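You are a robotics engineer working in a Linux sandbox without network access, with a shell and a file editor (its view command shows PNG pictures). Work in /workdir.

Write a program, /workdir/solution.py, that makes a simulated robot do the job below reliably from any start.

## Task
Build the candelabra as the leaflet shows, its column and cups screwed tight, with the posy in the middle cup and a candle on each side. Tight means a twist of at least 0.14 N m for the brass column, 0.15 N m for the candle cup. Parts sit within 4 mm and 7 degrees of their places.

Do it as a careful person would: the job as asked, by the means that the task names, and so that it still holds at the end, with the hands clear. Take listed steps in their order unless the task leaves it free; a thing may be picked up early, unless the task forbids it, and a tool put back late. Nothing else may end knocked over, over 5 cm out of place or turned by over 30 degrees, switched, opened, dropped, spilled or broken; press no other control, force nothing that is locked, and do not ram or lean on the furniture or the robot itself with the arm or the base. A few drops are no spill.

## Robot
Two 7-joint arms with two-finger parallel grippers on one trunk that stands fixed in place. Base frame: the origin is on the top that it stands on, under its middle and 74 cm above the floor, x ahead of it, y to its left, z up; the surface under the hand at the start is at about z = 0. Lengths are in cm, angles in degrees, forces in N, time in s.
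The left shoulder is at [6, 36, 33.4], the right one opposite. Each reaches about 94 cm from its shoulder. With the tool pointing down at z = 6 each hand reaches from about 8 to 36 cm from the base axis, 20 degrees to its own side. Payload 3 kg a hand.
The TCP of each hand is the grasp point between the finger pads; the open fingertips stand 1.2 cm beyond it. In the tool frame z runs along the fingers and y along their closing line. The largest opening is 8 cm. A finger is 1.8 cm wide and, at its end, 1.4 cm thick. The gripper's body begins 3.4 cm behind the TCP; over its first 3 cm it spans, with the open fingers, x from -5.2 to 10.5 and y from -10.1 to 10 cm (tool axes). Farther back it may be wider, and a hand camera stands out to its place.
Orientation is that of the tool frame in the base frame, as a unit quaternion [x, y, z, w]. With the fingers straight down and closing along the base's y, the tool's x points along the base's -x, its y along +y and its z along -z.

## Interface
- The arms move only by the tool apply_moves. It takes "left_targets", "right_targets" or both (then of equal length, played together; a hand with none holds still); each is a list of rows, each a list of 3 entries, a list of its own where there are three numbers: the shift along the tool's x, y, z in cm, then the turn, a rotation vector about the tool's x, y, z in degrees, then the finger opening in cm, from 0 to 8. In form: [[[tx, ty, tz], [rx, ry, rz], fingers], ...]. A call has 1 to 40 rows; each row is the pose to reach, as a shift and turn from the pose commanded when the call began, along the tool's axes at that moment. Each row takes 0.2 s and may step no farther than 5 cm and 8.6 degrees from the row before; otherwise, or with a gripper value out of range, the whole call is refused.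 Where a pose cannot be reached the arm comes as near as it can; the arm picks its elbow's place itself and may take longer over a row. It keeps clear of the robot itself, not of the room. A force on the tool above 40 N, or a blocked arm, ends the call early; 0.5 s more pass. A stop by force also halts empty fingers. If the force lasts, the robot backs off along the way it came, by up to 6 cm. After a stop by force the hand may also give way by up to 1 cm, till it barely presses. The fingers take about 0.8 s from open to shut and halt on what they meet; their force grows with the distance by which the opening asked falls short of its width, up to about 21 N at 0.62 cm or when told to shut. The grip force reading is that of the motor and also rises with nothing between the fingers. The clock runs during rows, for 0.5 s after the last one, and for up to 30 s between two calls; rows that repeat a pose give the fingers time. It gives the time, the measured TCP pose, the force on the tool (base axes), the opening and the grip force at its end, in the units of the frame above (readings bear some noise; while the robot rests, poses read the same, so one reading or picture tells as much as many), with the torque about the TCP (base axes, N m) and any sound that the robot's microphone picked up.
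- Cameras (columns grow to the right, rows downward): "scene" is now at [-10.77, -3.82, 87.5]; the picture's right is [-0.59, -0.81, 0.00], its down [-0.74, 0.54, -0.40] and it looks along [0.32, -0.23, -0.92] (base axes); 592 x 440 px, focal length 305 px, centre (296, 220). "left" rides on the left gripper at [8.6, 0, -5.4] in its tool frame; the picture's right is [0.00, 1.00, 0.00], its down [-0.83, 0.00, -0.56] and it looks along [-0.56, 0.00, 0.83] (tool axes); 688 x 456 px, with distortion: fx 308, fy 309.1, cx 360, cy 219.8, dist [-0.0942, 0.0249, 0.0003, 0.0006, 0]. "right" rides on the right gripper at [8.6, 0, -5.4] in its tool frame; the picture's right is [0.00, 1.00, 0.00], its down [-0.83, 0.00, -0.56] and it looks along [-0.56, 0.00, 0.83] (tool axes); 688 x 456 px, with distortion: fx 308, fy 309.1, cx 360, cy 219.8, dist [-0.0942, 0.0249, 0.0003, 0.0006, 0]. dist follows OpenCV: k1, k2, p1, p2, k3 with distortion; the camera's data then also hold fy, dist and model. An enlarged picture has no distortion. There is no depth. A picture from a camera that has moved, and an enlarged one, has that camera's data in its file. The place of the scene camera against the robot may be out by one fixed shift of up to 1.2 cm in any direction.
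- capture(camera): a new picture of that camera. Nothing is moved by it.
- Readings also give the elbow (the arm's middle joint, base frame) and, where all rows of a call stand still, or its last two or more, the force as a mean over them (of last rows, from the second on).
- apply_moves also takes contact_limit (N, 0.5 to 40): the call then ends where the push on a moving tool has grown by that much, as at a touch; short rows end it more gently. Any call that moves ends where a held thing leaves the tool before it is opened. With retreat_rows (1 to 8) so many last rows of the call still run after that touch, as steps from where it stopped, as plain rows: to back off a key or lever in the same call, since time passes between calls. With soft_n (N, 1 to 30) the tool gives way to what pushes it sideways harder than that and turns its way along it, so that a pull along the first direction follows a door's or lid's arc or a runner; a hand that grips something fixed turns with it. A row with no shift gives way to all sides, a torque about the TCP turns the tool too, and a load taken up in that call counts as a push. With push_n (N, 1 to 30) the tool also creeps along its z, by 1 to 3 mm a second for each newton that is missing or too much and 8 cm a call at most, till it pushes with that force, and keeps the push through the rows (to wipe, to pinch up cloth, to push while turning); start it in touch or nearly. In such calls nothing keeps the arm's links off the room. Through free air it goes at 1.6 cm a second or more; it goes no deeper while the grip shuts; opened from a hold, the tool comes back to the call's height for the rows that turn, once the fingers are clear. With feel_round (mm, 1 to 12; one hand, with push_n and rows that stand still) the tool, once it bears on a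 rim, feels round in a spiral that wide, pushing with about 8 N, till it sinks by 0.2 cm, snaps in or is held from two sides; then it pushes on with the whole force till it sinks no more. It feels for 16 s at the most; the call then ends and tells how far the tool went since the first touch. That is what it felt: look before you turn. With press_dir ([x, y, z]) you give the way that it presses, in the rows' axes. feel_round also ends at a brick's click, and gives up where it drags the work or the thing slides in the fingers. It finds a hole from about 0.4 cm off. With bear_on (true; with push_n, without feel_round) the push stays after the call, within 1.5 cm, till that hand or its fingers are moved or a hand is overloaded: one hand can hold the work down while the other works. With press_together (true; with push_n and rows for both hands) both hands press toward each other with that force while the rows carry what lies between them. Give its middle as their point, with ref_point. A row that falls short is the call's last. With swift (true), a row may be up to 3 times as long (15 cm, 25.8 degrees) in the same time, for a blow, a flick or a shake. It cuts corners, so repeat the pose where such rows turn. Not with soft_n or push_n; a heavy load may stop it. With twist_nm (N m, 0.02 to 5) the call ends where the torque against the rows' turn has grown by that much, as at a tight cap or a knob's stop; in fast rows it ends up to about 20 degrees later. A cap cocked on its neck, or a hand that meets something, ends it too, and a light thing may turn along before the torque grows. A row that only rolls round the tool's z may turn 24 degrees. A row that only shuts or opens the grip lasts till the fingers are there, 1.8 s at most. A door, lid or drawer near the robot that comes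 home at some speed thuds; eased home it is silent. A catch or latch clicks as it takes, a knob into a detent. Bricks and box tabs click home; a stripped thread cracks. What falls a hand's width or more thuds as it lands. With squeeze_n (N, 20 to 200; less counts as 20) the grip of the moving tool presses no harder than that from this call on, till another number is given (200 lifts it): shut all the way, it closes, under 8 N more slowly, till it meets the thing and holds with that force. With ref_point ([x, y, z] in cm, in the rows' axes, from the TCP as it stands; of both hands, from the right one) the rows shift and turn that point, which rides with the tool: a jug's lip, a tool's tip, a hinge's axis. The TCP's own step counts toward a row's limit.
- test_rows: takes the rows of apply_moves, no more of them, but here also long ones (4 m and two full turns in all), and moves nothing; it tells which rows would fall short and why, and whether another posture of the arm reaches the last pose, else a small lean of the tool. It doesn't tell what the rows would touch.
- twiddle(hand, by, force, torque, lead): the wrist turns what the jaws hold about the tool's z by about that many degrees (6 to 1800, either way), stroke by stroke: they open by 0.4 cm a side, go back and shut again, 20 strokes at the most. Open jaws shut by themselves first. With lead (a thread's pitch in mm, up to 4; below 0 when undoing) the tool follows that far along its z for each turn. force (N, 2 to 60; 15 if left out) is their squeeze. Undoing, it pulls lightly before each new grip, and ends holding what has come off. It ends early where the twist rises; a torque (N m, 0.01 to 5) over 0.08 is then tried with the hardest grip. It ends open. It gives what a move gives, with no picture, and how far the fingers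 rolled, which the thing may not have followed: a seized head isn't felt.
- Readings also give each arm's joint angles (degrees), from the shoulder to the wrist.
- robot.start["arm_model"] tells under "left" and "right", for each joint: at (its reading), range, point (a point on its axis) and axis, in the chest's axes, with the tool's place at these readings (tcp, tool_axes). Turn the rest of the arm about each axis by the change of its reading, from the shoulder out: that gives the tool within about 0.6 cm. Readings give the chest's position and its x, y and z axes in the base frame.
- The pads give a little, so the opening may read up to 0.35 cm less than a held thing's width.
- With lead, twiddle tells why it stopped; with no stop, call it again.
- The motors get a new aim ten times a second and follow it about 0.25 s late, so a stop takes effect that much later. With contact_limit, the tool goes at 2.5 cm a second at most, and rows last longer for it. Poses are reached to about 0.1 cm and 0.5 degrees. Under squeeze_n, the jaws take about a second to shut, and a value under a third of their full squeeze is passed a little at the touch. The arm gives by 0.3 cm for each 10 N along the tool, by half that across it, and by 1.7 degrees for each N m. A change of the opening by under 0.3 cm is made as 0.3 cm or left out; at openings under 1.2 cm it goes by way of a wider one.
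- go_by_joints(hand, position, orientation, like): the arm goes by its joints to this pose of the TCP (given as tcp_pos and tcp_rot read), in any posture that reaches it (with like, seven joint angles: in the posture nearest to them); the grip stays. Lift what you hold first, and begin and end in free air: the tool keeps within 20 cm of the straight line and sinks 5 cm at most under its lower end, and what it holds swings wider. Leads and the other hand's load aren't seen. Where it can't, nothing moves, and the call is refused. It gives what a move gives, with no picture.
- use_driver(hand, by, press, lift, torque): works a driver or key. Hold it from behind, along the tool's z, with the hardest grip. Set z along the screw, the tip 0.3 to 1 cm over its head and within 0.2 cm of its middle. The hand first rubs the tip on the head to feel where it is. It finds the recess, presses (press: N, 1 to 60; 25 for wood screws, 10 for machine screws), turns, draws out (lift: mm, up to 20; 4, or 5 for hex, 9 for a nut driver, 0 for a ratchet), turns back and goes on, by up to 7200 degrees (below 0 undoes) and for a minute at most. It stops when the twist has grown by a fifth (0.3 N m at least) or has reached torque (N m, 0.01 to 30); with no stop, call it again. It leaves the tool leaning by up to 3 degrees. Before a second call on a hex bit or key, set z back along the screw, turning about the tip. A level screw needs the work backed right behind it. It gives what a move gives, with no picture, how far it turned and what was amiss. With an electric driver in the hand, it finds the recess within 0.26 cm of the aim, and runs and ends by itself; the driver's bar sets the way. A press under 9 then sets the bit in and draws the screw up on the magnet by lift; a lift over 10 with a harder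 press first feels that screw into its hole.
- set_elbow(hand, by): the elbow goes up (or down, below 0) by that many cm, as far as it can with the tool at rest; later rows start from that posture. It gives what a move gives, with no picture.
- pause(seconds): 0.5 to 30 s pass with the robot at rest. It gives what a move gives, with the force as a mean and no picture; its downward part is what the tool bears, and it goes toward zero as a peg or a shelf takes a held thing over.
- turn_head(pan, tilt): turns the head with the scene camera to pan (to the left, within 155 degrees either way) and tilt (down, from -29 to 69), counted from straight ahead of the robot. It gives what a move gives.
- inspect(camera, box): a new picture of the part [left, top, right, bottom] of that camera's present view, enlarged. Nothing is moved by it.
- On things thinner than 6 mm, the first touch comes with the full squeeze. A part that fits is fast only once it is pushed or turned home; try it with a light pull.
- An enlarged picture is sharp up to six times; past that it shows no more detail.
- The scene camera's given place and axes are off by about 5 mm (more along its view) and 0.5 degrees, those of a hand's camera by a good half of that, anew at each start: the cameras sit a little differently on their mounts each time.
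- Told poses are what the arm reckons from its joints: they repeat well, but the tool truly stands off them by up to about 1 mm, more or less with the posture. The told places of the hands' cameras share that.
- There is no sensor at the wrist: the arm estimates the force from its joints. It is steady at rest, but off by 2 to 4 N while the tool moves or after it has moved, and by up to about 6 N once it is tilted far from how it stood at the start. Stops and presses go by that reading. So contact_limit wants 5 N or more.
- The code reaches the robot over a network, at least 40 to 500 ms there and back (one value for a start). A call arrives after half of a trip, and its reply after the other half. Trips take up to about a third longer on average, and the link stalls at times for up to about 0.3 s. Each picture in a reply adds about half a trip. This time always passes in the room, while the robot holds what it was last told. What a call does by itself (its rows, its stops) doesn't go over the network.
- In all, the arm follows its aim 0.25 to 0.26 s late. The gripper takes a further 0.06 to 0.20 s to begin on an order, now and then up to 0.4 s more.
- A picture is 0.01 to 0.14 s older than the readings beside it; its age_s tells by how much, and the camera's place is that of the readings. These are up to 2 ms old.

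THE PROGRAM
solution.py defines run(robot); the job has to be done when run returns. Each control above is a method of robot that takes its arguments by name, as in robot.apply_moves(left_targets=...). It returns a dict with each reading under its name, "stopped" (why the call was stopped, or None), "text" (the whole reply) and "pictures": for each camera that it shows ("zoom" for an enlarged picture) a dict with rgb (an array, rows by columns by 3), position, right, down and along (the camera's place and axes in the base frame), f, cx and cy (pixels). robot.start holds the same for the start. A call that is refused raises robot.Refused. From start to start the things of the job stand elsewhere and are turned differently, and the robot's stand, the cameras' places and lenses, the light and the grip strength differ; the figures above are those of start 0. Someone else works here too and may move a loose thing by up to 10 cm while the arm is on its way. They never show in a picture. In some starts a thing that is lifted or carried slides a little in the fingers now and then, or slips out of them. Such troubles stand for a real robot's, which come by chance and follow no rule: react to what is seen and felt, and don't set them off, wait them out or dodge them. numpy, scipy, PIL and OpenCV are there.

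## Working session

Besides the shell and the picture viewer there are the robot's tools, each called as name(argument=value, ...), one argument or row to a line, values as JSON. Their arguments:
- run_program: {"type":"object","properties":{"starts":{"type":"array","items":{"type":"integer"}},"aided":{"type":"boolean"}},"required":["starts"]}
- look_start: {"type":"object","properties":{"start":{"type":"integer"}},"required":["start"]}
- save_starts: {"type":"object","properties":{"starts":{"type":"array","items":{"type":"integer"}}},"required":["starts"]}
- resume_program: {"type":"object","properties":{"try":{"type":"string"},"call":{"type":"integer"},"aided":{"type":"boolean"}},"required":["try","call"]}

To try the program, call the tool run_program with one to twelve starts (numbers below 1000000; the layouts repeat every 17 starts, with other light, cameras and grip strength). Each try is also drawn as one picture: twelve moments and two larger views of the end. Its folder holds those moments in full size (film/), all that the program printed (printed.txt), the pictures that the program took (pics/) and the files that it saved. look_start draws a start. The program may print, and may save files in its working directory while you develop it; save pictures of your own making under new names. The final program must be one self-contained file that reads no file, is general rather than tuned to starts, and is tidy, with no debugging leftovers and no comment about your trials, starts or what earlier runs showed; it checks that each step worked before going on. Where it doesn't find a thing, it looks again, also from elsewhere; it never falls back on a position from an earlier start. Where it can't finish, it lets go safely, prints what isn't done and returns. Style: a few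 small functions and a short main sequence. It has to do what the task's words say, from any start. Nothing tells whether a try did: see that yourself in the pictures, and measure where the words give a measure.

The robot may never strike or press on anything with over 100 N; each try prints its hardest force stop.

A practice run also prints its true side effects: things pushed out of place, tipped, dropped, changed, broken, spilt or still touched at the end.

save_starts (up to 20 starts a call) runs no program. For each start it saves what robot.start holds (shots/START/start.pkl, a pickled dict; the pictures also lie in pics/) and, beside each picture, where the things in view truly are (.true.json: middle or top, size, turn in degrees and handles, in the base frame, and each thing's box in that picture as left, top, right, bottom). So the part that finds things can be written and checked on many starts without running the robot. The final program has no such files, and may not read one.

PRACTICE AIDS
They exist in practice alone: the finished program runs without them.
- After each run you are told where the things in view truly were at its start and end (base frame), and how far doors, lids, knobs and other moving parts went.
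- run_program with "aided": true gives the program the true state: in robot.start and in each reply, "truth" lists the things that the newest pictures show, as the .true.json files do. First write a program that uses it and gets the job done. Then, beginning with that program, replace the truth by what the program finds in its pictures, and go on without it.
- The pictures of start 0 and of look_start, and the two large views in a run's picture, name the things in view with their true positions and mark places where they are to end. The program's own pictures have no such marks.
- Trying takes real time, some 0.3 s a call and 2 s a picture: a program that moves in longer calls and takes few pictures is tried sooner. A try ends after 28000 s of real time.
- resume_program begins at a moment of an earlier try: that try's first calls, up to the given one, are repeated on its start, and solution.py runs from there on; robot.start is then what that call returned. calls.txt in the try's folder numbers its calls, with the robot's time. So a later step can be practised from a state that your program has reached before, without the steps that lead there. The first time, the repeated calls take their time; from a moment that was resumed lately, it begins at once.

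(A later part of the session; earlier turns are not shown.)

```bash
cd /workdir && cat src/e_move.py src/f_plan.py
```

```text
# ---------------------------------------------------------------- the robot

class Rig:
    """The robot with its latest readings."""

    def __init__(self, robot):
        self.robot, self.now = robot, dict(robot.start)
        self.arms = [Arm(self, 'left'), Arm(self, 'right')]

    def call(self, control, **arguments):
        try:
            reply = getattr(self.robot, control)(**arguments)
        except self.robot.Refused as refusal:
            raise Refusal(f'{control} was refused: {refusal}')
        self.now.update(reply)
        log_call(control, arguments, reply)  # DEV
        return reply


class Arm:
    """One arm: its readings, its camera and its simple moves. Poses are 4 x 4, in the base frame."""

    def __init__(self, rig, name):
        self.rig, self.name, self.chain = rig, name, Chain(rig.robot.start, name)
        self.side = self.chain.side
        self.aim, self.opening, self.strayed = self.measured, 8.0, False
        self.load = None  # the Thing in the fingers, posed in the tool frame
        self.trails = []  # the routes that had to be searched for
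        self.lens, self.mount, self.cast = rig.robot.start['pictures'][name], MOUNT, (0.0, 0.0)

    @property
    def other(self):
        return next(arm for arm in self.rig.arms if arm is not self)

    def reading(self, what):
        return np.array(self.rig.now[f'{self.name}_{what}'], float)

    @property
    def measured(self):
        turned = Rotation.from_quat(self.reading('tcp_rot')).as_rotvec(degrees=True)
        return nudge(np.r_[self.reading('tcp_pos'), turned])

    @property
    def pose(self):
        """The aim where the tool has reached it, as that is free of the readings' noise."""
        lag = between(self.aim, self.measured)
        return self.aim if norm(lag[:3]) < 0.15 and norm(lag[3:]) < 0.5 else self.measured

    @property
    def joints(self):
        return self.reading('joint angles') * self.chain.sign

    @property
    def gap(self):
        return float(self.reading('finger_gap'))

    def is_at(self, pose, within):
        lag = between(self.measured, pose)
        return norm(lag[:3]) < within and norm(lag[3:]) < 6

    def rows(self, steps):
        return {f'{self.name}_targets': [[list(map(float, x[:3])), list(map(float, x[3:])), self.opening] for x in steps]}

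    def play(self, steps, **options):
        """Play rows given as six-number nudges from the present aim; gives the reason of a stop, or None."""
        stop = self.rig.call('apply_moves', **self.rows(steps), **options)['stopped']
        lag = between(self.measured, self.aim @ nudge(steps[-1]))
        astray = bool(stop) or 'push_n' in options or norm(lag[:3]) > 1.0 or norm(lag[3:]) > 4
        freed = self.strayed and norm(steps[-1][:3]) > 1.5
        self.aim = self.measured if astray or freed else self.aim @ nudge(steps[-1])
        self.strayed = astray or self.strayed and not freed
        return self.still_holding(stop)

    def still_holding(self, stop):
        if self.load and stop and 'left the tool' in stop:
            raise Failed(f'the {self.load.shape.name} slipped from the fingers')
        return stop

    def steps_to(self, pose, pace=3.0):
        x = between(self.aim, pose)
        count = min(40, 1 + int(max(norm(x[:3]) / pace, norm(x[3:]) / 8.0)))
        return [x * (i + 1) / count for i in range(count)]

    def line(self, pose, pace=3.0, **options):
        """Go straight to the pose, at pace cm a row."""
        return self.play(self.steps_to(pose, pace), **options)

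    def through(self, poses, **options):
        """Go through a dense row of poses."""
        steps = np.array([between(self.aim, pose) for pose in poses])
        moves = np.diff(steps, axis=0, prepend=0)
        stride = max(1, int(1 / max(norm(moves[:, :3]).max() / 3, norm(moves[:, 3:]).max() / 7, 0.05)))
        return self.play(steps[::-stride][::-1], **options)

    def grip(self, opening, **options):
        self.opening = min(float(opening), 8.0)
        return self.play([np.zeros(6)], **options)

    def swing(self, q):
        """Go by the joints to the posture q."""
        pose = self.chain.frames(q)[2]
        stop = self.rig.call('go_by_joints', hand=self.name, position=pose[:3, 3].tolist(),
                             orientation=Rotation.from_matrix(pose[:3, :3]).as_quat().tolist(),
                             like=(q * self.chain.sign).tolist())['stopped']
        self.aim, self.strayed = self.measured if stop else pose, bool(stop)
        return self.still_holding(stop)

    def view(self, data, pose, load):
        """The camera's picture with the tool at the pose; the fingers and the load cover their parts of it."""
        picture = Picture(data, pose @ self.mount, self.cast)
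        if load:
            picture.covered = cv2.dilate(picture.paint([carry(pose, piece) for piece in load.pieces]), np.ones((15, 15)))
        picture.paint([carry(pose, piece) for piece in finger_pieces(self.gap)], picture.covered)
        return picture

    def picture(self, points=None, past_load=True):
        """A picture of the hand camera, enlarged round the points if there are any."""
        if points is None:
            data = self.rig.call('capture', camera=self.name)['pictures'][self.name]
        else:
            box = frame_for(Picture(self.lens, self.pose @ self.mount), points)
            data = self.rig.call('inspect', camera=self.name, box=box)['pictures']['zoom']
        return self.view(data, self.pose, past_load and self.load)

    def calibrate(self):
        """Find the camera's true mount and its colour cast from the open, grey fingers."""
        pads = [carry(self.pose, piece) for piece in finger_pieces(self.gap)[::2]]
        pictures = [self.picture()] + [self.picture(np.vstack([pad + 0.5, pad - 0.5])) for pad in pads]
        for picture in pictures:
            picture.covered[:] = 0
        self.mount, quality = true_mount(pictures, self.gap)
        trace(self.name, 'mount', between(MOUNT, self.mount).round(2), round(quality, 2))
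        grey = np.vstack([np.linspace((0.9, s * 5.25, -0.8), (0.9, s * 5.9, -3), 20) for s in (-1, 1)])
        self.cast = [np.median(lookup(tint, pictures[0].project(grey))) for tint in (pictures[0].red, pictures[0].yellow)]


def frame_for(view, points):
    """The box, of the picture's own proportions, that holds the points with a margin."""
    u = view.project(np.asarray(points, float)).clip(0, view.size)
    share = np.clip((1.12 * np.ptp(u, axis=0) / view.size).max(), 1 / 6, 1)
    size = np.round(share * view.size)
    corner = np.round((u.min(0) + u.max(0) - size) / 2).clip(0, view.size - size)
    return [int(v) for v in np.r_[corner, corner + size]]


# ---------------------------------------------------------------- planning

MAST = np.array([(1.3 - 0.19 * z, 0, z, 2.0) for z in range(9, 80, 2)] + [(-12, 0, 88, 11)])
PEDESTAL = np.array([(0, 0, 2.3, 5.8), (0, 0, 5.8, 4.1)])
MAST_FOOT = lathe([(5.2, 0), (5.2, 3.5), (4.4, 3.6), (4.4, 5.5), (2.8, 5.6), (2.8, 8.7)]) + [
    block(18.6, 4.5, 2)[0] + (-1.8, 0, 8.7)]
LEVERS = np.array([1, 1, 0.8, 0.8, 0.5, 0.5, 0.3])  # how much each joint moves the hand
HOP = np.array([45, 35, 45, 45, 50, 50, 85])  # how far each joint is sent at a time


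def base_balls(arm):
    """Balls that fill the arm's base, with the berth that the robot keeps from it."""
    return np.array([(0, 0, 3, 9.6), (0, 0, 7, 10.2), (0, 0, 11.4, 10.2), (-9.5, -2.3, 6, 7.3), (-9.5, 2.3, 6, 7.3),
                     (0, 0, 18, 7.4), (0, 0, 25.3, 7.0)]) + np.r_[arm.chain.shoulder[:2], 0, 0]


def arm_balls(arm, q):
    """Balls that fill the arm and its hand in the posture q."""
    hand = hand_balls(arm.gap)
    return np.vstack([np.column_stack([arm.chain.balls(q), Chain.RADII + 1]), base_balls(arm),
                      np.column_stack([carry(arm.chain.frames(q)[2], hand[:, :3]), hand[:, 3]])])


def rest_posture(arm, spot=np.zeros(2)):
    """A high posture that leaves room for work at the spot. Close by, the arm stands tall and edge on."""
    away = spot[:2] - arm.chain.shoulder[:2]
    if norm(away) > 29:
        return np.array([arm.side * 90, -38, 0, 135, 0, 92, -45.0])
    return np.array([arm.side * min((arm.side * bearing(away) + 10) % 180 - 10, 155), 0, 0, 35, 0, 140, -45.0])


def gap_to(balls, middles, radii):
    """The gap between each of the balls (middles, radii) and the nearest of the given ones, up to 8."""
    gaps = np.full(middles.shape[:-1], 8.0)
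    if middles.size:
        points = middles.reshape(-1, 3)
        outside = norm(balls[:, :3] - balls[:, :3].clip(points.min(0), points.max(0))) - balls[:, 3]
        square = (middles ** 2).sum(-1)
        for ball in balls[outside < 8 + radii.max()]:
            apart = np.sqrt(abs(square - middles @ (2 * ball[:3]) + ball[:3] @ ball[:3]))
            gaps = np.minimum(gaps, apart - ball[3] - radii)
    return gaps


def least(costs, groups, count):
    """The indices of the so many least costs in each group."""
    order = np.lexsort([costs, groups])
    return order[np.arange(len(order)) - np.searchsorted(groups[order], groups[order]) < count]


@dataclass(eq=False)
class Plan:
    cost: float
    option: int
    poses: np.ndarray
    joints: np.ndarray
    opening: float
    steadying: tuple = None  # the cup that the other hand is to hold, and that hand's plan


class Space:
    """What one arm has to keep clear of. Ease is clearance in units of the least that each piece needs.

    Without an opening, the hand is taken as it is now, with its load.
    """

    def __init__(self, arm, obstacles, opening=None, margin=0.0, other=None, load=None):
        self.arm, self.chain, load = arm, arm.chain, arm.load if opening is None else load
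        self.tree = cKDTree(obstacles, balanced_tree=False, compact_nodes=True)
        self.opening = arm.gap if opening is None else min(opening, 8.0)
        self.balls = hand_balls(self.opening)
        self.need = np.interp(-self.balls[:, 2], [1, 3, 6, 15], [0.12, 0.3, 0.45, 1.0]) + margin
        if load:
            points = thinned(load.cloud, 1.2)
            self.balls = np.vstack([self.balls, np.insert(points, 3, 0, axis=1)])
            self.need = np.r_[self.need, np.full(len(points), 0.5 + margin)]
        self.robot = np.vstack([MAST, PEDESTAL, arm_balls(arm.other, arm.other.joints if other is None else other)])
        self.base, self.margin, self.berth = base_balls(arm), margin, np.interp(margin, [0, 1.5], [1.2, 2.2])
        self.level = load.pose[:3, 2] if load and load.shape is FOOT else None  # the foot is carried level

    def room(self, middles, radii):
        nearest = self.tree.query(middles, eps=0.02, distance_upper_bound=12)[0]
        return np.minimum(nearest, middles[..., 2]) - radii

    def hand_ease(self, poses):
        middles, radii = carry(poses, self.balls[:, :3]), self.balls[:, 3]
        body = gap_to(np.vstack([self.robot, self.base]), middles, radii) / self.berth
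        upright = np.inf if self.level is None else (poses[..., 2, :3] @ self.level - 0.7) / 0.08
        return np.minimum(np.minimum(self.room(middles, radii) / self.need, body).min(-1), upright)

    def link_ease(self, q):
        middles, radii, hand = self.chain.balls(q), Chain.RADII, self.balls[PALM]
        outer = np.concatenate([middles[..., Chain.FOREARM, :], carry(self.chain.frames(q)[2], hand[:, :3])], axis=-2)
        sizes = np.r_[radii[Chain.FOREARM], hand[:, 3]]
        folded = norm(outer[..., None, :] - middles[..., None, Chain.SHOULDER, :]) - sizes[:, None] - radii[Chain.SHOULDER]
        body = [folded.min((-2, -1)), gap_to(self.robot, middles, radii).min(-1),
                gap_to(self.base, middles[..., Chain.FOREARM, :], radii[Chain.FOREARM]).min(-1)]
        room = self.room(middles[..., Chain.BEYOND, :], radii[Chain.BEYOND]).min(-1)
        return np.minimum(np.min(body, axis=0) / self.berth, room / (1.3 + self.margin))

    def ease(self, q):
        return np.minimum(self.hand_ease(self.chain.frames(q)[2]), self.link_ease(q))

    def strain(self, q):
        """How awkward postures are: near their limits, stretched, with the wrist turned over or the elbow low."""
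        near = (np.array([1, 1, 1, 1, 1, 1, 0.7]) * 6 / (self.chain.slack(q) + 2)).sum(1)
        elbow = self.chain.balls(q)[:, Chain.ELBOW, 2].mean(1)
        return near + 2 * ramp(-q[:, 3], -55, -30) + 2 * ramp(-q[:, 5], -5, 20) + 2 * ramp(-elbow, -58, -20)

    def plans(self, options, costs=0.0, groups=None):
        """For each group of options the best that can be done. An option is a row of tool poses joined by straight
        moves, the tightest one first. Gives {group: Plan}."""
        groups = np.zeros(len(options), int) if groups is None else groups
        ease = self.hand_ease(options[:, 0])
        ease[ease >= 1] = self.hand_ease(options[ease >= 1]).min(1)
        costs = costs + 2.5 / np.clip(ease, 0.5, 8)
        clear = np.flatnonzero(ease >= 1)
        index, q = self.chain.solve(options[clear, 0], 8.0)
        if not len(q):
            return {}
        index = clear[index]
        cost = costs[index] + self.strain(q) + 0.001 * abs(q - self.arm.joints).sum(1)
        cost += 3.0 / np.clip(self.link_ease(q), 0.05, 5)
        best = least(cost, index, 4)
        best = best[least(cost[best], groups[index[best]], max(16, 200 // (groups.max() + 1)))]
        index, cost, path, good = index[best], cost[best], [q[best]], np.ones(len(best), bool)
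        for step in range(1, options.shape[1]):
            q, miss = self.chain.follow(path[-1], options[index, step])
            good &= (miss < 0.1) & (abs(q - path[-1]).max(1) < 60)
            path.append(q)
        cost, path = cost + np.max([self.strain(q) for q in path], axis=0), np.stack(path, 1)
        good &= self.link_ease(path).min(1) >= 1
        return {groups[index[k]]: Plan(cost[k], index[k], options[index[k]], path[k], self.opening)
                for k in np.argsort(-cost) if good[k]}

    def moved(self, q, by):
        """The postures that have the tool shifted by each of the given steps from where it is in the posture q."""
        tool, q = self.chain.frames(q)[2], np.tile(q, (len(by), 1))
        for share in (0.35, 0.7, 1):
            q = self.chain.follow(q, shift(*share * by.T) @ tool)[0]
        return q

    def exits(self, q):
        """Rows of postures that lead from q into the open: upward, back along the fingers, or on a trail found before."""
        rows = [self.moved(q, np.outer([7, 15, 25], UP))]
        for back in self.moved(q, np.outer([-5, -11], self.chain.frames(q)[2][:3, 2])):
            rows.append([back, *self.moved(back, np.outer([7, 15, 23], UP))])
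        return rows + [trail[1:] for trail in self.arm.trails if abs(trail[0] - q).max() < 15][-2:]

    def route(self, start, goal, patience=700):
        """Postures from start to goal between which the joints can go straight, or None.

        Ways are grown from both ends till they meet. Near an end, as little room as there is at that end will do.
        """
        ends = np.array([start, goal])
        tight, tools = self.ease(ends) - 0.1 / (0.25 + self.margin), self.chain.frames(ends)[2][:, :3, 3]

        def clear(way):
            q = np.vstack([np.linspace(a, b, 2 + int(abs(b - a).max() / 3)) for a, b in zip(way, way[1:])])
            away = norm(self.chain.frames(q)[2][:, None, :3, 3] - tools) + 0.1 * abs(q[:, None] - ends).max(-1)
            need = (tight + away / 18).min(1).clip(None, 1)
            return (self.ease(q[::4]) >= need[::4]).all() and (self.ease(q) >= need).all()

        def sprouts(q):
            for row in self.exits(q):
                yield from itertools.takewhile(lambda way: clear(way[-2:]), ([q, *row[:k + 1]] for k in range(len(row))))

        def nearest(ways, q):
            return ways[np.argmin(norm((np.array([way[-1] for way in ways]) - q) * LEVERS))]

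        def shortened(way):
            jump = next(k for k in range(len(way) - 1, 0, -1) if k == 1 or clear([way[0], way[k]]))
            return way[:1] + (shortened(way[jump:]) if jump < len(way) - 1 else way[-1:])

        if self.ease(ends)[1] < 0.13:
            return None
        trees = [[[q], *sprouts(q)] for q in ends]
        for out, back in sorted(itertools.product(*trees), key=lambda pair: len(pair[0] + pair[1])):
            if clear([out[-1], back[-1]]):
                return shortened(out + back[::-1])
        for attempt in range(patience):
            own, far = trees[attempt % 2], trees[1 - attempt % 2]
            a, b = (ways[RANDOM.integers(len(ways))][-1] for ways in trees)
            aim = a + RANDOM.random() * (b - a) + RANDOM.normal(0, 12 + attempt / 20, 7)
            way = nearest(own, aim)
            step = way[-1] + (aim - way[-1]) * min(1, RANDOM.uniform(8, 40) / norm((aim - way[-1]) * LEVERS))
            if self.chain.slack(step).min() > 3 and clear([way[-1], step]):
                own.append(way + [step])
                if clear([step, nearest(far, step)[-1]]):
                    trail = shortened(own[-1] + nearest(far, step)[::-1])
                    self.arm.trails += [trail, trail[::-1]]
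                    return trail[::1 - 2 * (attempt % 2)]


def hop(arm, q):
    """Go by the joints to a posture near by; tells whether the tool got there."""
    try:
        stop = arm.swing(q)
    except Refusal as why:
        trace('refused', arm.name, arm.joints.round(), q.round(), arm.other.joints.round(), why)
        stop = arm.through(arm.chain.frames(np.linspace(arm.joints, q, 40))[2][1:], contact_limit=20)
    if stop and 'force' in stop:
        raise Failed(f'the {arm.name} arm met something on its way')
    if stop or abs(arm.joints - q).max() > 12:  # DEV
        trace('astray', arm.name, (arm.joints - q).round(), stop)  # DEV
    return not stop and arm.is_at(arm.chain.frames(q)[2], 1.5)


def keep_to(space, start, goal):
    """Go straight by the joints; tells whether that worked. The robot may hold the elbow otherwise, if there is room."""
    arm, planned = space.arm, min(space.ease(np.linspace(start, goal, 40)).min(), 1)
    for _ in range(10):
        hops = 1 + int((abs(goal - arm.joints) / HOP).max())
        if space.ease(np.linspace(arm.joints, goal, 40)).min() < planned - 0.35 - 0.1 / (0.25 + space.margin):
            break
        if not hop(arm, arm.joints + (goal - arm.joints) / hops):
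            break
        if hops == 1:
            return True
    return False


def go(arm, goal, obstacles):
    """Bring the arm to the posture along a clear route with the widest berth; plan anew where it strays."""
    for _ in range(5):
        for space in (Space(arm, obstacles, margin=margin) for margin in (1.5, 0.7, 0.1)):
            route = space.route(arm.joints, goal)
            if route:
                break
        if route and all(keep_to(space, *leg) for leg in zip(route, route[1:])):
            return
        trace('replan', arm.name, bool(route))
        if arm.is_at(arm.chain.frames(goal)[2], 0.5):
            return
        if not route:
            break
    raise Failed(f'no clear way for the {arm.name} arm')
```

```bash
cd /workdir && cat src/g_look.py src/h_find.py src/i_scene.py
```

```text
# ---------------------------------------------------------------- finding things

def lattice(*axes):
    return np.stack(np.meshgrid(*axes, indexing='ij'), -1).reshape(-1, len(axes))


HEADINGS = np.arange(0, 360, 15.0)
FIXTURES = np.vstack([filled(MAST_FOOT), lattice([68.0], np.arange(-90, 90, 2), np.arange(20, 90, 2)),
                      lattice(np.arange(-30, 70, 2), [-88.0, 88.0], np.arange(0, 90, 2))])
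UNSEEN = np.vstack([lattice(np.arange(-20, 70, 2), np.arange(-90, 90, 2), [28.0]), FIXTURES])
LOOKOUTS = [(56, 18, 20), (33, 4, 0), (14, 15, 0), (37, 36, 0), (18, 60, 0)]  # x, y, tilt toward the robot


def hide_robot(picture, rig, arm):
    """Mark the pixels in which the arms and the mast may show."""
    own = np.column_stack([arm.chain.balls(arm.joints), Chain.RADII])
    balls = np.vstack([MAST + (-0.5, 0, 0, 0.6), own, arm_balls(arm.other, arm.other.joints)[:len(own)]]
                      + [base_balls(a) - (0, 0, 0, 1.5) for a in rig.arms])
    rows, columns = picture.covered.shape
    rays = unit(picture.ray(lattice(np.arange(0, rows, 4), np.arange(0, columns, 4))[:, ::-1] + 1.5))
    middles = balls[:, :3] - picture.pose[:3, 3]
    along = rays @ middles.T
    hit = ((along > balls[:, 3]) & ((middles ** 2).sum(1) - along ** 2 < balls[:, 3] ** 2)).any(1)
    picture.paint([piece for piece in MAST_FOOT if picture.depth(piece).min() > 1], picture.covered)
    picture.covered |= np.kron(hit.reshape(-(-rows // 4), -1), np.ones((4, 4), np.uint8))[:rows, :columns]


def rest(arm, obstacles, spot=np.zeros(2)):
    q = rest_posture(arm, spot)
    if norm(arm_balls(arm, q) - arm_balls(arm, arm.joints)).max() > 6:
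        go(arm, q, obstacles)


def overview(rig, height):
    """Pictures straight down on the whole work top from both hands."""
    pictures = []
    for arm in rig.arms:
        rest(arm.other, UNSEEN)
        for x, y, tilt in LOOKOUTS:
            poses = shift(x, arm.side * y, height) @ turn('y', tilt) @ tool_down(HEADINGS, 30) @ shift(*-MOUNT[:3, 3])
            plans = Space(arm, UNSEEN, margin=1.0).plans(poses[:, None], 1.5 * abs(np.sin(np.radians(HEADINGS))))
            if plans:
                go(arm, plans[0].joints[0], UNSEEN)
                pictures.append(arm.picture())
                hide_robot(pictures[-1], rig, arm)
    dump_survey(pictures)  # DEV
    return pictures


CELL = 0.4
FINE = (np.arange(-6, 54, CELL), np.arange(-76, 76, CELL), np.arange(CELL / 2, 13, CELL))
COARSE = (np.arange(-4, 70.0), np.arange(-86, 87.0), np.arange(0.5, 28))


def gather(pictures, maps, grid):
    """For each cell of the grid: the sum of the maps of the pictures that show it, and their number."""
    size = [len(axis) for axis in grid]
    total, count = np.zeros(size + [maps[0].shape[2]], np.float32), np.zeros(size, np.float32)
    for k, x in enumerate(grid[0]):
        cells = lattice([x], *grid[1:]).reshape(*size[1:], 3)
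        for picture, image in zip(pictures, maps):
            u = picture.project(cells)
            shown = picture.shows(u)
            total[k] += sample(image, u).reshape(total[k].shape) * shown[..., None]
            count[k] += shown
    return total, count


def colour_hulls(pictures):
    """For each colour: how far the pictures agree that a cell of the fine grid has it."""
    colours = ['brass', 'wax', 'tape', 'wood', 'flower']
    maps = [(255 * np.dstack([picture.likeness(colour) for colour in colours])).astype(np.uint8) for picture in pictures]
    total, count = gather(pictures, maps, FINE)
    return {colour: (total[..., k] / 255 / np.maximum(count, 1.3)) ** 2 for k, colour in enumerate(colours)}


def cell_of(points):
    index = np.round((points - [axis[0] for axis in FINE]) / CELL).astype(int)
    return tuple(np.moveaxis(index.clip(0, [len(axis) - 1 for axis in FINE]), -1, 0))


def guesses(shape, rest, hulls, count):
    """The poses of one kind of rest that best match the hull of the shape's colour: (score, pose)."""
    random, hull, pose = np.random.default_rng(0), hulls[shape.colour], shape.rested(*rest)
    body = carry(pose, shape.cloud)
    box = random.uniform(body.min(0) - 1.2, body.max(0) + 1.2, (8000, 3))
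    beside = cKDTree(body[:, :2]).query(box[:, :2])[0] > 0.45
    shell = box[beside & (cKDTree(body).query(box)[0] < 1.1) & (box[:, 2] > rest[1] + 0.2)]
    heart = body[np.argmin(norm(body - body.mean(0)))]
    strong = np.argwhere(hull[:, :, cell_of(heart)[2]] > 0.3)
    spots = np.column_stack([FINE[0][strong[:, 0]], FINE[1][strong[:, 1]], np.zeros(len(strong))])
    spots = thinned(spots, 0.8 if len(spots) > 4000 else CELL / 2)
    upright = rest[0] % 180 == 0
    yaws = [0.0] if upright and shape.round else np.arange(0, 180 if upright else 360, 10 if shape.round else 4)
    turned = turn('z', yaws) @ shift(-heart[0], -heart[1])

    def mean(volume, points):
        points = random.permutation(points)[:100]
        return np.array([volume[cell_of(spots[:, None] + carry(T, points))].mean(1) for T in turned])

    score = mean(hull, body) - mean(hull, shell)
    if shape is POSY:
        score *= 1 + 0.7 * mean(hulls['tape'], carry(pose, shape.body))
    found = []
    while len(found) < count and score.size and score.max() > 0.25:
        i, k = np.unravel_index(np.argmax(score), score.shape)
        found.append((score[i, k], shift(*spots[k]) @ turned[i] @ pose))
        score[:, norm(spots - spots[k]) < max(2, np.ptp(body[:, 0]) / 3)] = 0
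    return found


def colour_share(thing, pictures):
    """The share of the thing's outline that has its colour. Of the posy, some of the tape has to show."""
    points, values = carry(thing.pose, thing.shape.body[::7]), [[0.0]]
    colour, weight = ('tape', 2.5) if thing.shape is POSY else (thing.shape.colour, 1.0)
    for picture in pictures:
        u, blooms = picture.project(points), picture.paint([carry(thing.pose, piece) for piece in thing.shape.blooms])
        values.append(lookup(picture.likeness(colour), u)[picture.shows(u) & (lookup(blooms, u) == 0)])
    return min(weight * np.concatenate(values).mean(), 1.0)


def unlikely(thing, rest, known):
    """A forfeit for a rest that doesn't agree with what lies under the thing, or that is rare."""
    under = [other.shape.height for other in known if other.shape in STANDS
             and (abs(carry(inv(other.pose), thing.middle[None])) < other.shape.cloud.max(0))[0, :2].all()]
    agrees = 0 < rest[1] <= under[0] + 0.85 if under else rest[1] == 0
    return 0.2 * (not agrees) + 0.08 * (rest[0] == 180) + 0.2 * (thing.shape is DISH and rest[1] == 0.8)


def either_way(thing):
    """The thing's pose, and for a lying one that looks much the same from both ends, the reverse."""
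    alike = thing.shape in (COLUMN, CUP, CANDLE) and 45 < thing.tilt < 135
    return [about(shift(*thing.middle), way) @ thing.pose for way in [0, 180][:1 + alike]]


def candidates(shape, count, hulls, pictures, known):
    """Things of the shape that may be there, fitted to the pictures: (merit, thing)."""
    rough = [(score - unlikely(Thing(shape, pose), rest, known), pose)
             for rest in shape.rests for score, pose in guesses(shape, rest, hulls, count + 3)]
    for score, pose in sorted(rough, key=lambda guess: -guess[0])[:3 + 3 * count]:
        fits = [refine(shape, twin, pictures, [0.3, 0.3, 0.05, 0, 0, 3]) for twin in either_way(Thing(shape, pose))]
        pose, quality = max(fits, key=lambda fit: fit[1])
        yield 0.7 * quality * colour_share(Thing(shape, pose), pictures) + 0.6 * score, Thing(shape, pose)


def find(wanted, hulls, pictures, known):
    """The wanted shapes, as far as they are seen clear of the known things."""
    fitted = [fit for shape in dict.fromkeys(wanted)
              for fit in candidates(shape, wanted.count(shape), hulls, pictures, known)]
    found, wanted = [], list(wanted)
    for merit, thing in sorted(fitted, key=lambda fit: -fit[0]):
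        thing.merit = merit  # DEV
        ALL.append(thing)  # DEV
        rivals = [other.cloud for other in known + found if other.shape.colour == thing.shape.colour]
        shared = rivals and np.mean(cKDTree(np.vstack(rivals)).query(thing.cloud[::5])[0] < 0.5) > 0.2
        if merit > (0.42 if thing.shape is POSY else 0.55) and thing.shape in wanted and not shared:
            found.append(thing)
            wanted.remove(thing.shape)
            hulls[thing.shape.colour][cell_of(thing.cloud)] = 0
    return found


def unexplained(picture, things):
    """The pixels that show neither the work top, the floor behind the robot, nor one of the things."""
    plain = picture.likeness('table')
    for thing in things:
        inside = cv2.dilate(picture.paint(thing.pieces), np.ones((7, 7))) > 0
        own = 1.0 if thing.shape is POSY else 1 - picture.likeness('flower')
        plain = np.maximum(plain, inside * own)
    behind = picture.on_level(lattice(*map(np.arange, plain.shape))[:, ::-1], 0)[:, 0] < -4
    return cv2.medianBlur(((plain < 0.4) & ~behind.reshape(plain.shape)).astype(np.uint8), 5).astype(np.float32)


def clutter_in(pictures, things):
    """Points of whatever else stands on the top: the cells that no picture sees through."""
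    plain, views = gather(pictures, [1 - unexplained(picture, things)[..., None] for picture in pictures], COARSE)
    free, cells = plain[..., 0] > 0.5, lattice(*COARSE)
    apart = cKDTree(np.vstack([thing.cloud for thing in things])).query(cells, distance_upper_bound=2)[0] > 1.2
    apart &= (norm(cells[:, :2] - [2, 0]) > 8) & (norm(abs(cells[:, :2]) - [6, 36]) > 13)
    solid = ~free & apart.reshape(free.shape) & (COARSE[2] < ceiling(~free[..., 0] & (views[..., 0] > 0))[..., None])
    solid[..., 0] &= ndimage.binary_opening(solid[..., 0] & (views[..., 0] > 0), np.ones((2, 2)))
    for level in range(1, solid.shape[2]):
        below = solid[..., level - 1]
        solid[..., level] &= (views[..., level] > 2) | below | ndimage.binary_dilation(below) & (views[..., level] > 0)
    lumps = ndimage.label(solid)[0]
    solid &= np.bincount(lumps.ravel())[lumps] > 8
    solid = np.maximum.accumulate(solid[..., ::-1], axis=2)[..., ::-1]
    return cells[(solid & ~ndimage.binary_erosion(solid)).ravel()]


def ceiling(footprints):
    """How high things can be: only the wide leaflets are tall, and they lean back from their front edges."""
    wide = ndimage.binary_opening(footprints, np.ones((15, 15)))
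    front = ndimage.minimum_filter1d(np.where(wide.any(0), wide.argmax(0), 99), 7)
    behind = np.arange(len(wide))[:, None] - front
    return np.where(behind < -6, 19, 2 * behind + 1.5)


ALL = []  # DEV


# ---------------------------------------------------------------- the work top

LEVELS = {FOOT: 0.0, COLUMN: BOSS_Z, BRANCH: BOSS_Z + COLUMN.height - PEG}
LEVELS[SEAT_TOP], LEVELS[DISH] = LEVELS[BRANCH], LEVELS[BRANCH] + SEAT_Z
LEVELS[CUP] = LEVELS[DISH] + 0.25
LEVELS[CANDLE] = LEVELS[POSY] = LEVELS[CUP] + CUP_FLOOR
LEFT, MIDDLE, RIGHT = -ARM_X, 0.0, ARM_X
STEPS = [(FOOT, MIDDLE), (COLUMN, MIDDLE), (BRANCH, MIDDLE), (DISH, MIDDLE), (DISH, LEFT), (DISH, RIGHT),
         (CUP, LEFT), (CUP, RIGHT), (CUP, MIDDLE), (POSY, MIDDLE), (CANDLE, LEFT), (CANDLE, RIGHT)]


@dataclass(eq=False)
class Scene:
    """What is known of the top. site: the candelabra's place, with x along the branch; built: its steps so far."""
    rig: Rig
    clutter: np.ndarray = None
    stands: list = ()
    loose: list = ()
    built: list = ()
    site: np.ndarray = None
    held: 'Move' = None  # the move whose thing is in a hand
    misses: tuple = ()  # the moves with which the present step has failed
    slack: tuple = ()  # the steps whose part is on its thread, but was not felt to get tight

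    def place(self, step):
        return Thing(step[0], self.site @ shift(step[1], 0, LEVELS[step[0]]))

    def note(self, x, point):
        """Correct the site by a point that was seen on the upright line through the stud at x."""
        if x:
            self.site = self.site @ turn('z', bearing(carry(inv(self.site), point[None])[0] / x))
        else:
            self.site = shift(*(point - self.site[:3, 3])[:2]) @ self.site

    @property
    def due(self):
        return [step for step in STEPS if step not in self.built]

    @property
    def things(self):
        return [*self.stands, *self.loose, *map(self.place, self.built)]

    def obstacles(self, without=None):
        return np.vstack([FIXTURES, self.clutter] + [thing.cloud for thing in self.things if thing is not without])


def find_site(scene, hulls, pictures):
    """Find anew where the foot stands and how the branch is turned."""
    foot, quality = search(FOOT, scene.site, pictures, [0.3, 0.3, 0, 0, 0, 0])
    if quality < 0.35:
        foot = next(iter(find([FOOT], hulls, pictures, scene.stands)), Thing(FOOT, foot)).pose
    scene.site = shift(*foot[:2, 3]) @ turn('z', bearing(scene.site[:, 0]))
    if (BRANCH, MIDDLE) in scene.built:
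        sites = scene.site @ turn('z', np.arange(-90, 90, 2))
        scene.site = max(sites, key=lambda site: colour_share(Thing(BRANCH, site @ shift(z=LEVELS[BRANCH])), pictures))


def still_there(scene, step, pictures):
    """Whether a built part is seen in its place. Those that are held by a thread, or lie under one, are trusted."""
    if step[0] not in (DISH, CANDLE, POSY) or step[0] is DISH and (CUP, step[1]) in scene.built:
        return True
    pose = refine(step[0], scene.place(step).pose, pictures, [0.3, 0.3, 0.2, 2, 2, 0])[0]
    share = colour_share(Thing(BLOOMS if step[0] is POSY else step[0], pose), pictures)
    trace('there', step[0].name, step[1], share)
    return share > 0.55


def same(a, b):
    """Whether two sightings are of one thing at one place, whichever way round."""
    return a.shape is b.shape and norm(a.middle - b.middle) < 0.9 and abs(a.pose[:3, 2] @ b.pose[:3, 2]) > 0.98


def survey(scene, height):
    """Look over the whole top and note where everything is. A close look counts for more, while it still agrees."""
    pictures = overview(scene.rig, height)
    hulls = colour_hulls(pictures)
    known, scene.stands, scene.loose = scene.loose, find(STANDS, hulls, pictures, []), []
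    if scene.built:
        find_site(scene, hulls, pictures)
        scene.built = [step for step in scene.built if still_there(scene, step, pictures)]
    wanted = [shape for shape, _ in scene.due]
    if scene.held:
        wanted.remove(scene.held.thing.shape)
    for shape in dict.fromkeys(KIT):
        scene.loose += find([shape] * wanted.count(shape), hulls, pictures, scene.things)
    scene.loose = [next((old for old in known if old.close and same(old, thing)), thing) for thing in scene.loose]
    scene.clutter = clutter_in(pictures, scene.things)
    trace('survey', scene.rig.now['t'], [(t.shape.name, *t.middle.round(1).tolist(), round(t.tilt)) for t in scene.loose])
```

```bash
cd /workdir && cat src/j_grips.py
```

```text
# ---------------------------------------------------------------- choosing grips, ways and the site

@dataclass(eq=False)
class Grip:
    pads: np.ndarray  # the tool's pose in the part's frame, were it not drawn back
    back: float
    width: float
    cost: float = 0.0
    fits: bool = False  # whether the part can be put in its place with it

    @property
    def pose(self):
        return self.pads @ shift(z=-self.back)


def grips(z, width, leans, back=0.0, cost=0.0, fits=False, spin=0, blind=0.0):
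    """Grips across the part's axis at the height z, with the fingers leaning either way from that axis.

    blind: the cost of having the camera above the part, from where its lower end is hidden.
    """
    return [Grip(shift(z=z) @ tool_down(spin, lean), back, width, cost + back + abs(lean) / 90 + blind * (lean > 0), fits)
            for lean in sorted({*leans, *np.negative(leans)})]


GRIPS = {
    FOOT: grips(3.25, 3.0, [0, 10], fits=True) + grips(3.5, 3.0, [22], 0, 1.5, True),
    COLUMN: grips(6.0, 2.6, [0], fits=True) + grips(5.9, 2.6, [20, 60, 75, 90, 110], 0.2)
    + grips(5.9, 2.6, [42, 52], 0.5) + grips(4.7, 2.6, [55, 120], 0.4, 1.0) + grips(2.8, 2.6, [65, 90, 120], 0.4, 1.0)
    + grips(0.7, 3.0, [132], 0.5, 5.0),
    BRANCH: grips(4.3, 1.8, [0, 15], fits=True) + grips(5.95, 2.4, [0, 20, 50, 65, 80, 95], 0.5, 0.5, True, 90)
    + grips(2.5, 2.5, [60, 75, 90, 105, 120], 0.2, 1.0, spin=90),
    DISH: grips(1.0, 5.2, [0, 15], fits=True) + grips(0.9, 5.2, [0, 25, 35, 45], 0.55, 0.3, True)
    + grips(0.6, 5.2, [135, 145], 0.6),
    CUP: grips(2.5, 2.9, [0], fits=True) + grips(2.3, 2.9, [15, 70, 90, 110], 0.2)
    + grips(2.3, 2.9, [30, 42, 52], 0.55) + grips(1.9, 2.9, [135, 160], 0.5),
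    CANDLE: grips(9.5, 2.1, [0, 20], 0, 0.4, True, blind=4) + grips(8.4, 2.1, [42], fits=True, blind=4)
    + grips(7.5, 2.1, [60, 75, 90, 110], 0.4, 0.3, True, blind=1),
    POSY: grips(3.9, 2.1, [62, 75, 85, 95], 0.4, fits=True, blind=4) + grips(3.5, 2.1, [52, 115], 0.55, 1.0, blind=3),
}
ENDWISE = {shape: [Grip(shift(z=shape.height / 2) @ turn('x', 90), 0.3, shape.height, 2.0)] for shape in (COLUMN, CUP)}
STEADYING = grips(2.4, 2.9, [45, 60, 75, 90], 0.3)  # round an outer cup
ROLLS = {COLUMN: 45, DISH: 30, CUP: 45}  # how far a part is turned either way over its place
ENTRIES = {FOOT: 0.0, COLUMN: 0.8, BRANCH: PEG, DISH: 0.95, CUP: 0.7, CANDLE: 2.4, POSY: 2.4}  # how deep they go on
ALONG = turn('z', np.r_[-30:31:15, 150:211:15])  # headings in which the fingers close across the branch
HOVER, RISE, SPARE = 6.0, 3.1, 1.2


def keys_for(scene, grips):
    return list(itertools.product(scene.rig.arms, grips))


def spun(thing):
    """The poses in which the thing looks as it does now."""
    return thing.pose @ turn('z', HEADINGS if thing.shape.round else [0, 180])


def round_grips(tools, rise):
    """The poses that go with each grip: itself, half drawn back, drawn back and raised."""
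    return [tools, tools @ shift(z=-HOVER / 2), tools @ shift(z=-HOVER), shift(z=rise) @ tools]


def ways(keys, poses, obstacles, rise, roll=0, other=None):
    """How a part can be taken from one of the poses or left there: {(arm, grip): Plan} for the keys that work.

    roll: how far the part has to turn either way. other: the other arm's posture, if it is not at rest.
    """
    found = {}
    for arm, width in dict.fromkeys((arm, grip.width) for arm, grip in keys):
        some = [grip for user, grip in keys if user is arm and grip.width == width]
        parts, held = np.tile(poses, (len(some), 1, 1)), np.repeat([grip.pose for grip in some], len(poses), 0)
        path = round_grips(parts @ held, rise)
        path += [parts @ turn('z', share * roll) @ held for share in (0.5, 1, 0.5, 0, -0.5, -1) if roll]
        posture = rest_posture(arm.other, poses[0, :3, 3]) if other is None else other
        costs = 4 * abs(path[0][:, 2, 1]) + 1.5 * (abs(parts[:, 2, 2] - 0.97) < 0.02)
        plans = Space(arm, obstacles, width + SPARE, other=posture).plans(
            np.stack(path, 1), costs, np.arange(len(parts)) // len(poses))
        found.update({(arm, some[group]): plan for group, plan in plans.items()})
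    return found


def rise_of(thing):
    """How far a loose thing has to be lifted to come free of its stand."""
    return 2.8 if thing.shape in (BRANCH, CANDLE) and thing.tilt < 30 and thing.pose[2, 3] > 0.4 else 0.7


def plain_ways(scene, thing, table=GRIPS):
    """The ways to take a loose thing with the grips of the table."""
    return ways(keys_for(scene, table.get(thing.shape, [])), spun(thing), scene.obstacles(), rise_of(thing))


def fingertip_ways(scene, thing, arm, skew):
    """Fingertip grips, varied at random toward the most room. They meet the thing askew by up to so many degrees."""
    some, back = GRIPS[thing.shape], 0.65
    space = Space(arm, scene.obstacles(), max(grip.width for grip in some) + 0.7 + skew / 13, margin=-0.06,
                  other=rest_posture(arm.other, thing.middle))
    which, u = np.repeat(np.arange(len(some)), 100), RANDOM.uniform(-1, 1, (100 * len(some), 4))
    for spread in (0.4, 0.25, 0.15, 0.08, 0.04):
        spin = 200 * u[:, 0] if thing.shape.round else 180 * (u[:, 0] > 0)
        pads = np.array([grip.pads for grip in some])[which] @ turn('y', 12 * u[:, 1]) @ shift(0.25 * u[:, 2])
        tools = thing.pose @ turn('z', spin) @ pads
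        tools[:, :3, :3] = (turn('z', skew * u[:, 3]) @ tools)[:, :3, :3]
        options = np.stack(round_grips(tools @ shift(z=-back), rise_of(thing)), 1)
        ease = space.hand_ease(options[:, 0])
        ease[ease > 0] = space.hand_ease(options[ease > 0]).min(1)
        best = least(-ease, which, 5)
        groups, which, u = which[best], np.repeat(which[best], 8), np.repeat(u[best], 8, 0)
        u = (u + RANDOM.normal(0, spread, u.shape) * [0.15, 1, 1, 1] * (np.arange(len(u)) % 8 > 0)[:, None]).clip(-1, 1)
    return {(arm, Grip(pads[best[plan.option]], back, some[group].width, some[group].cost)): plan
            for group, plan in space.plans(options[best], 0.0, groups).items()}


def tight_ways(scene, thing):
    """The ways to take a loose thing that has little room round it: by its ends, or with the fingertips."""
    found = plain_ways(scene, thing, ENDWISE)
    for skew in (0, 15, 30) if 45 < thing.tilt < 135 else (0,) * (thing.shape is not FOOT):
        found = found or {key: plan for arm in scene.rig.arms
                          for key, plan in fingertip_ways(scene, thing, arm, skew).items()}
    return found


def ways_in(scene, step, obstacles):
    """The ways to put a part in its place. For the middle cup, the other hand has to steady the branch."""
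    shape, place = step[0], scene.place(step)
    keys = keys_for(scene, [grip for grip in GRIPS[shape] if grip.fits])
    poses, rise = spun(place), RISE + ENTRIES[shape]
    if step != (CUP, MIDDLE):
        best = ways(keys, place.pose @ ALONG, obstacles, rise, ROLLS[CUP]) if shape is CUP else {}
        for plan in best.values():
            plan.cost -= 3
        return {**ways(keys, poses, obstacles, rise, ROLLS.get(shape, 0)), **best}
    found, spins = {}, turn('z', np.r_[-45:46:15, 135:226:15])
    for cup in (scene.place((CUP, LEFT)), scene.place((CUP, RIGHT))):
        for (helper, _), hold in ways(keys_for(scene, STEADYING), cup.pose @ spins, obstacles, 0.5).items():
            mine = [key for key in keys if key[0] is helper.other]
            for key, plan in ways(mine, poses, obstacles, rise, ROLLS[CUP], other=hold.joints[0]).items():
                plan.cost, plan.steadying = plan.cost + hold.cost, (cup, hold)
                found[key] = min(plan, found.get(key, plan), key=lambda p: p.cost)
    return found


def open_spots(obstacles, count):
    """Spots on the bare top with the most room round them."""
    spots = lattice(np.arange(10, 44, 1.5), np.arange(-66, 66, 1.5))
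    low = cKDTree(obstacles[:, :2]).query(spots)[0]
    tall = cKDTree(obstacles[obstacles[:, 2] > 5, :2]).query(spots)[0]
    score = np.minimum(low, 8) + 0.5 * np.minimum(tall, norm(abs(spots) - [6, 36]) - 10).clip(None, 14)
    score -= 0.03 * norm(spots - [26, 0])
    for _ in range(count):
        spot = spots[np.argmax(score)]
        score[norm(spots - spot) < 8] = -np.inf
        yield spot


def stations(shape, obstacles, upright):
    """Places where the shape can be put down for a new grip, each as the poses that lead to the same rest."""
    tree = cKDTree(obstacles[:, :2])
    for spot in open_spots(obstacles, 6):
        if upright:
            slants = [turn('y', slant) for slant in ((0, 12, -12) if shape is CUP else (0,))]
            options = [np.vstack([shift(*spot) @ turn('z', HEADINGS) @ slant @ shape.rested(0) for slant in slants])]
        else:
            laid = [Thing(shape, shift(*spot) @ turn('z', way) @ shape.rested(shape.lying)) for way in range(0, 360, 45)]
            options = map(spun, laid)
        for poses in options:
            if tree.query(carry(poses[0], shape.cloud[::3])[:, :2])[0].min() > 1.0:
                yield shift(z=0.3) @ poses


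@dataclass(eq=False)
class Move:
    cost: float
    thing: Thing
    arm: Arm
    grip: Grip  # none if the thing is only pushed
    take: Plan
    leave: Plan
    step: tuple = None  # none if the thing is only put down for a new grip

    @property
    def outcome(self):
        """The thing as a push or a putting down leaves it."""
        shape = self.thing.shape
        if not self.grip:
            way = (self.take.poses[0] - self.take.poses[1])[:3, 3]
            return Thing(shape, shift(*way - 0.9 * unit(way)) @ self.thing.pose)
        thing = Thing(shape, shift(z=-0.3) @ self.leave.poses[0] @ inv(self.grip.pose))
        return Thing(shape, shift(*thing.middle[:2])) if thing.tilt < 20 else thing


def moves(thing, here, there, step=None):
    """The moves between two places, given the ways at each."""
    return [Move(plan.cost + there[key].cost + key[1].cost, thing, *key, plan, there[key], step)
            for key, plan in here.items() if key in there]


def cheapest(options):
    return min(options, key=lambda option: option.cost)


def regrip(scene, thing, here, there):
    """A move to a station from which the thing can go to its place, or else to one with more ways than it has."""
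    shape, obstacles, found, roomy = thing.shape, scene.obstacles(thing), [], []
    for upright in [True] * (shape in (COLUMN, CUP, DISH)) + [False] * (shape is not FOOT):
        for poses in stations(shape, obstacles, upright):
            first = moves(thing, here, ways(list(here), poses, obstacles, 2.0))
            onward = ways(keys_for(scene, GRIPS[shape]), shift(z=-0.3) @ poses, obstacles, 1.0) if first else {}
            if moves(thing, onward, there):
                found.append(cheapest(first))
                found[-1].cost += cheapest(moves(thing, onward, there)).cost
            elif first and not upright:
                roomy.append(cheapest(first))
                roomy[-1].cost -= 0.3 * len(onward)
            if len(found) > 2 or len(roomy) > 12:
                break
        if found:
            return found
    return roomy


def shoves(scene, thing):
    """Moves that push a thing with the shut fingertips to where it can be gripped. Lying things go lengthwise."""
    others, low = scene.obstacles(thing), thing.cloud[:, 2].min()
    headings = bearing(thing.pose[:3, 2]) + np.array([0, 180]) if 45 < thing.tilt < 135 else HEADINGS[::3]
    aside, up, heading, lean = lattice([-0.7, 0, 0.7], [0, 0.7], HEADINGS, [-35, -18, 0, 18, 35, 54]).T
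    tree, found = cKDTree(others[others[:, 2] > low + 0.2]), []
    for far, line in itertools.product((2.5, 4.0), turn('z', headings)):
        way = line[:3, 0]
        moved, rear = Thing(thing.shape, shift(*far * way) @ thing.pose), ((thing.cloud - thing.middle) @ way).min()
        tips = shift(*thing.middle[:2], low + 1.4) @ line @ shift(rear, aside, up) @ tool_down(heading, lean) @ shift(z=-0.9)
        options = np.stack([shift(*(far - 1.1) * way) @ tips, *round_grips(shift(*-2.0 * way) @ tips, 0)[:3]], 1)
        for arm in scene.rig.arms if tree.query(moved.cloud)[0].min() > 0.3 else ():
            posture = rest_posture(arm.other, thing.middle)
            meets = Space(arm, thing.cloud, 0.0, other=posture).hand_ease(options[:, 1:]).min(1) < 1
            plans = Space(arm, others, 0.0, other=posture).plans(options, 2 * (abs(aside) + up) + 99 * meets)
            after = replace(scene, loose=[moved if other is thing else other for other in scene.loose])
            if plans and not meets[plans[0].option]:
                easy = bool(plain_ways(after, moved))
                if easy or tight_ways(after, moved):
                    found.append(Move(plans[0].cost - far - 6 * easy, thing, arm, None, plans[0], None))
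    return found


def reachable(scene, move, patience):
    """Whether there are routes from the arm's rest to the thing, back with it, and on to where it is left."""
    arm, thing, take, leave = move.arm, move.thing, move.take, move.leave
    home, other = rest_posture(arm), rest_posture(arm.other, thing.middle)
    legs = [(Space(arm, scene.obstacles(), take.opening, 0.1, other), home, take.joints[2])]
    if move.grip:
        loaded = functools.partial(Space, arm, scene.obstacles(thing), move.grip.width, 0.1,
                                   load=Thing(thing.shape, inv(move.grip.pose)))
        later = leave.steadying[1].joints[0] if leave.steadying else rest_posture(arm.other, leave.poses[3, :3, 3])
        legs += [(loaded(other), take.joints[3], home), (loaded(later), home, leave.joints[3])]
    return all(space.route(start, goal, patience) for space, start, goal in legs[2 * bool(scene.held):])


def lay_aside(scene):
    """A move that puts the held thing anywhere on the bare top."""
    held, obstacles = scene.held, scene.obstacles()
    here = {(held.arm, held.grip): held.take}
    for upright in (True, False):
        for poses in stations(held.thing.shape, obstacles, upright):
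            for move in moves(held.thing, here, ways(list(here), poses, obstacles, 2.0)):
                return move
    raise Failed(f'no room for the {held.thing.shape.name}')


def forfeit(scene, arm, plan):
    """The added cost of a way that is like those that have failed."""
    return sum((miss.arm is arm) * (1.5 + 3 * (norm(between(miss.take.poses[0], plan.poses[0])[3:]) < 20))
               for miss in scene.misses)


def carries(scene, step, heres, there):
    """Lists of moves toward the step, given the ways to take each thing: straight to the place, or else by a new grip."""
    for (arm, _), plan in itertools.chain(*(here.items() for here in heres.values())):
        plan.cost += forfeit(scene, arm, plan)
    yield [move for thing, here in heres.items() for move in moves(thing, here, there, step)]
    for thing, here in heres.items():
        for arm in sorted({arm for arm, _ in here}, key=lambda arm: min(here[key].cost for key in here if key[0] is arm)):
            yield regrip(scene, thing, {key: plan for key, plan in here.items() if key[0] is arm}, there)


def choices(scene, step):
    """Lists of moves toward the step, the plainest first. A thing is pushed if it can't be gripped where it is."""
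    held = scene.held
    things = [thing for thing in ([held.thing] if held else scene.loose) if thing.shape is step[0]]
    there = things and ways_in(scene, step, scene.obstacles(things[0] if len(things) == 1 else None))
    if not there:
        return
    failed = [(miss.arm, miss.grip) for miss in scene.misses]
    there = {key: plan for key, plan in there.items() if failed.count(key) < 2} or there
    if held:
        yield from carries(scene, step, {held.thing: {(held.arm, held.grip): held.take}}, there)
        return
    yield from carries(scene, step, {thing: plain_ways(scene, thing) for thing in things}, there)
    tight = carries(scene, step, {thing: tight_ways(scene, thing) for thing in things}, there)
    pushes = (shoves(scene, thing) for thing in things)
    yield from itertools.chain(pushes, tight) if len(scene.misses) > 1 else itertools.chain(tight, pushes)


def next_steps(scene):
    """The steps that may come next, the best first. The candles go before the posy where they stand in its way."""
    if scene.due[0][0] is not POSY:
        return scene.due[:1]
    alone = replace(scene, loose=[thing for thing in scene.loose if thing.shape is POSY])
    hindered = any(plain_ways(alone, posy) and not plain_ways(scene, posy) for posy in alone.loose)
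    return scene.due[:2][::-1 if hindered else 1]


def next_move(scene, patience=500):
    """The best move toward the next step."""
    for step in next_steps(scene):
        for options in choices(scene, step):
            for move in sorted(options, key=lambda move: move.cost)[:4]:
                if reachable(scene, move, patience):
                    return move
    if scene.held:
        return lay_aside(scene)
    shape = scene.due[0][0]
    seen = any(thing.shape is shape for thing in scene.loose)
    raise Failed(f'no way to bring a {shape.name} to its place' if seen else f'no {shape.name} is seen')


def promising_sites(scene, foot):
    """Places and headings for the candelabra, the roomiest first; the foot is best left where it stands."""
    obstacles = scene.obstacles(foot)
    spots = lattice(np.arange(10, 44, 1.5), np.arange(-48, 48, 1.5))
    spots = spots[norm(spots) > 14]
    bare = (cKDTree(obstacles[obstacles[:, 2] < 5, :2]).query(spots)[0] > 6.2) & (norm(spots - foot.middle[:2]) > 3)
    spots = np.vstack([foot.middle[:2], spots[bare]])
    sites = np.array([shift(*spot) @ turn('z', HEADINGS[:12]) for spot in spots]).reshape(-1, 4, 4)
    studs = carry(sites, np.array([(x, 0, 0) for x in (MIDDLE, LEFT, RIGHT)]))[..., :2]
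    tall = np.minimum(cKDTree(np.vstack([obstacles[obstacles[:, 2] > 16, :2], [(-1.5, 0)]])).query(studs)[0],
                      norm(abs(studs) - [6, 36]) - 16)
    score = tall.min(1).clip(None, 13) + 0.15 * tall.clip(None, 22).sum(1) + 3 * (np.arange(len(sites)) < 12)
    for thing in scene.loose:
        if thing.shape not in (FOOT, COLUMN, BRANCH):
            score += 0.3 * norm(studs - thing.middle[:2]).min(1).clip(None, 15)
    for _ in range(80):
        best = np.argmax(score)
        yield sites[best]
        apart = np.minimum(norm(studs - studs[best]).max(1), norm(studs - studs[best, [0, 2, 1]]).max(1))
        score -= 1.5 * (apart < 7) + 100 * (apart < 3.5)


def screwing_cost(scene, site):
    """How awkward it is to screw the cups on at the site; infinite if it can't be done."""
    cost = 0.0
    for step in [(CUP, MIDDLE), (CUP, RIGHT), (CUP, LEFT)]:
        trial = replace(scene, site=site, loose=[], built=STEPS[:STEPS.index(step)])
        plans = ways_in(trial, step, trial.obstacles()).values() if cost < np.inf else []
        cost += min((plan.cost for plan in plans), default=np.inf)
    return cost


def rehearse(scene):
    """How many steps can be planned from the scene on, with moves that are easy to find."""
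    if scene.held:
        spot = next(open_spots(scene.obstacles(), 1))
        scene.loose, scene.held = [*scene.loose, Thing(scene.held.thing.shape, shift(*spot))], None
    detours = 0
    while scene.due and detours < 4:
        try:
            move = next_move(scene, patience=150)
        except Failed as why:
            trace('   rehearsal:', why)
            break
        scene.loose = [thing for thing in scene.loose if thing is not move.thing] + [move.outcome] * (not move.step)
        scene.built, detours = ([*scene.built, move.step], 0) if move.step else (scene.built, detours + 1)
    return len(scene.built)


def choose_site(scene):
    """Settle where the candelabra is built: at the handiest site where all steps can be planned."""
    foot = next((thing for thing in scene.loose if thing.shape is FOOT), None)
    if foot is None:
        raise Failed('no foot is seen')
    rated, tried = [], []
    for rank, site in enumerate(promising_sites(scene, foot)):
        stays = norm(site[:2, 3] - foot.middle[:2]) < 0.1
        rated.append((screwing_cost(scene, site) - 2 * stays + 0.1 * rank, stays, site))
        if sum(cost < np.inf for cost, *_ in rated) == 7:
            break
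    for cost, stays, site in sorted(rated, key=lambda entry: entry[0])[:3]:
        loose = [thing for thing in scene.loose if not (stays and thing is foot)]
        trial = replace(scene, site=site, loose=loose, built=STEPS[:int(stays)])
        tried.append((rehearse(replace(trial)), -len(tried), trial))
        trace('site', site[:2, 3].round(1), round(bearing(site[:, 0])), 'stays' * int(stays), cost, len(rated), tried[-1][0])
        if tried[-1][0] == len(STEPS):
            break
    best = max(tried)[2]
    scene.site, scene.loose, scene.built = best.site, best.loose, best.built
```

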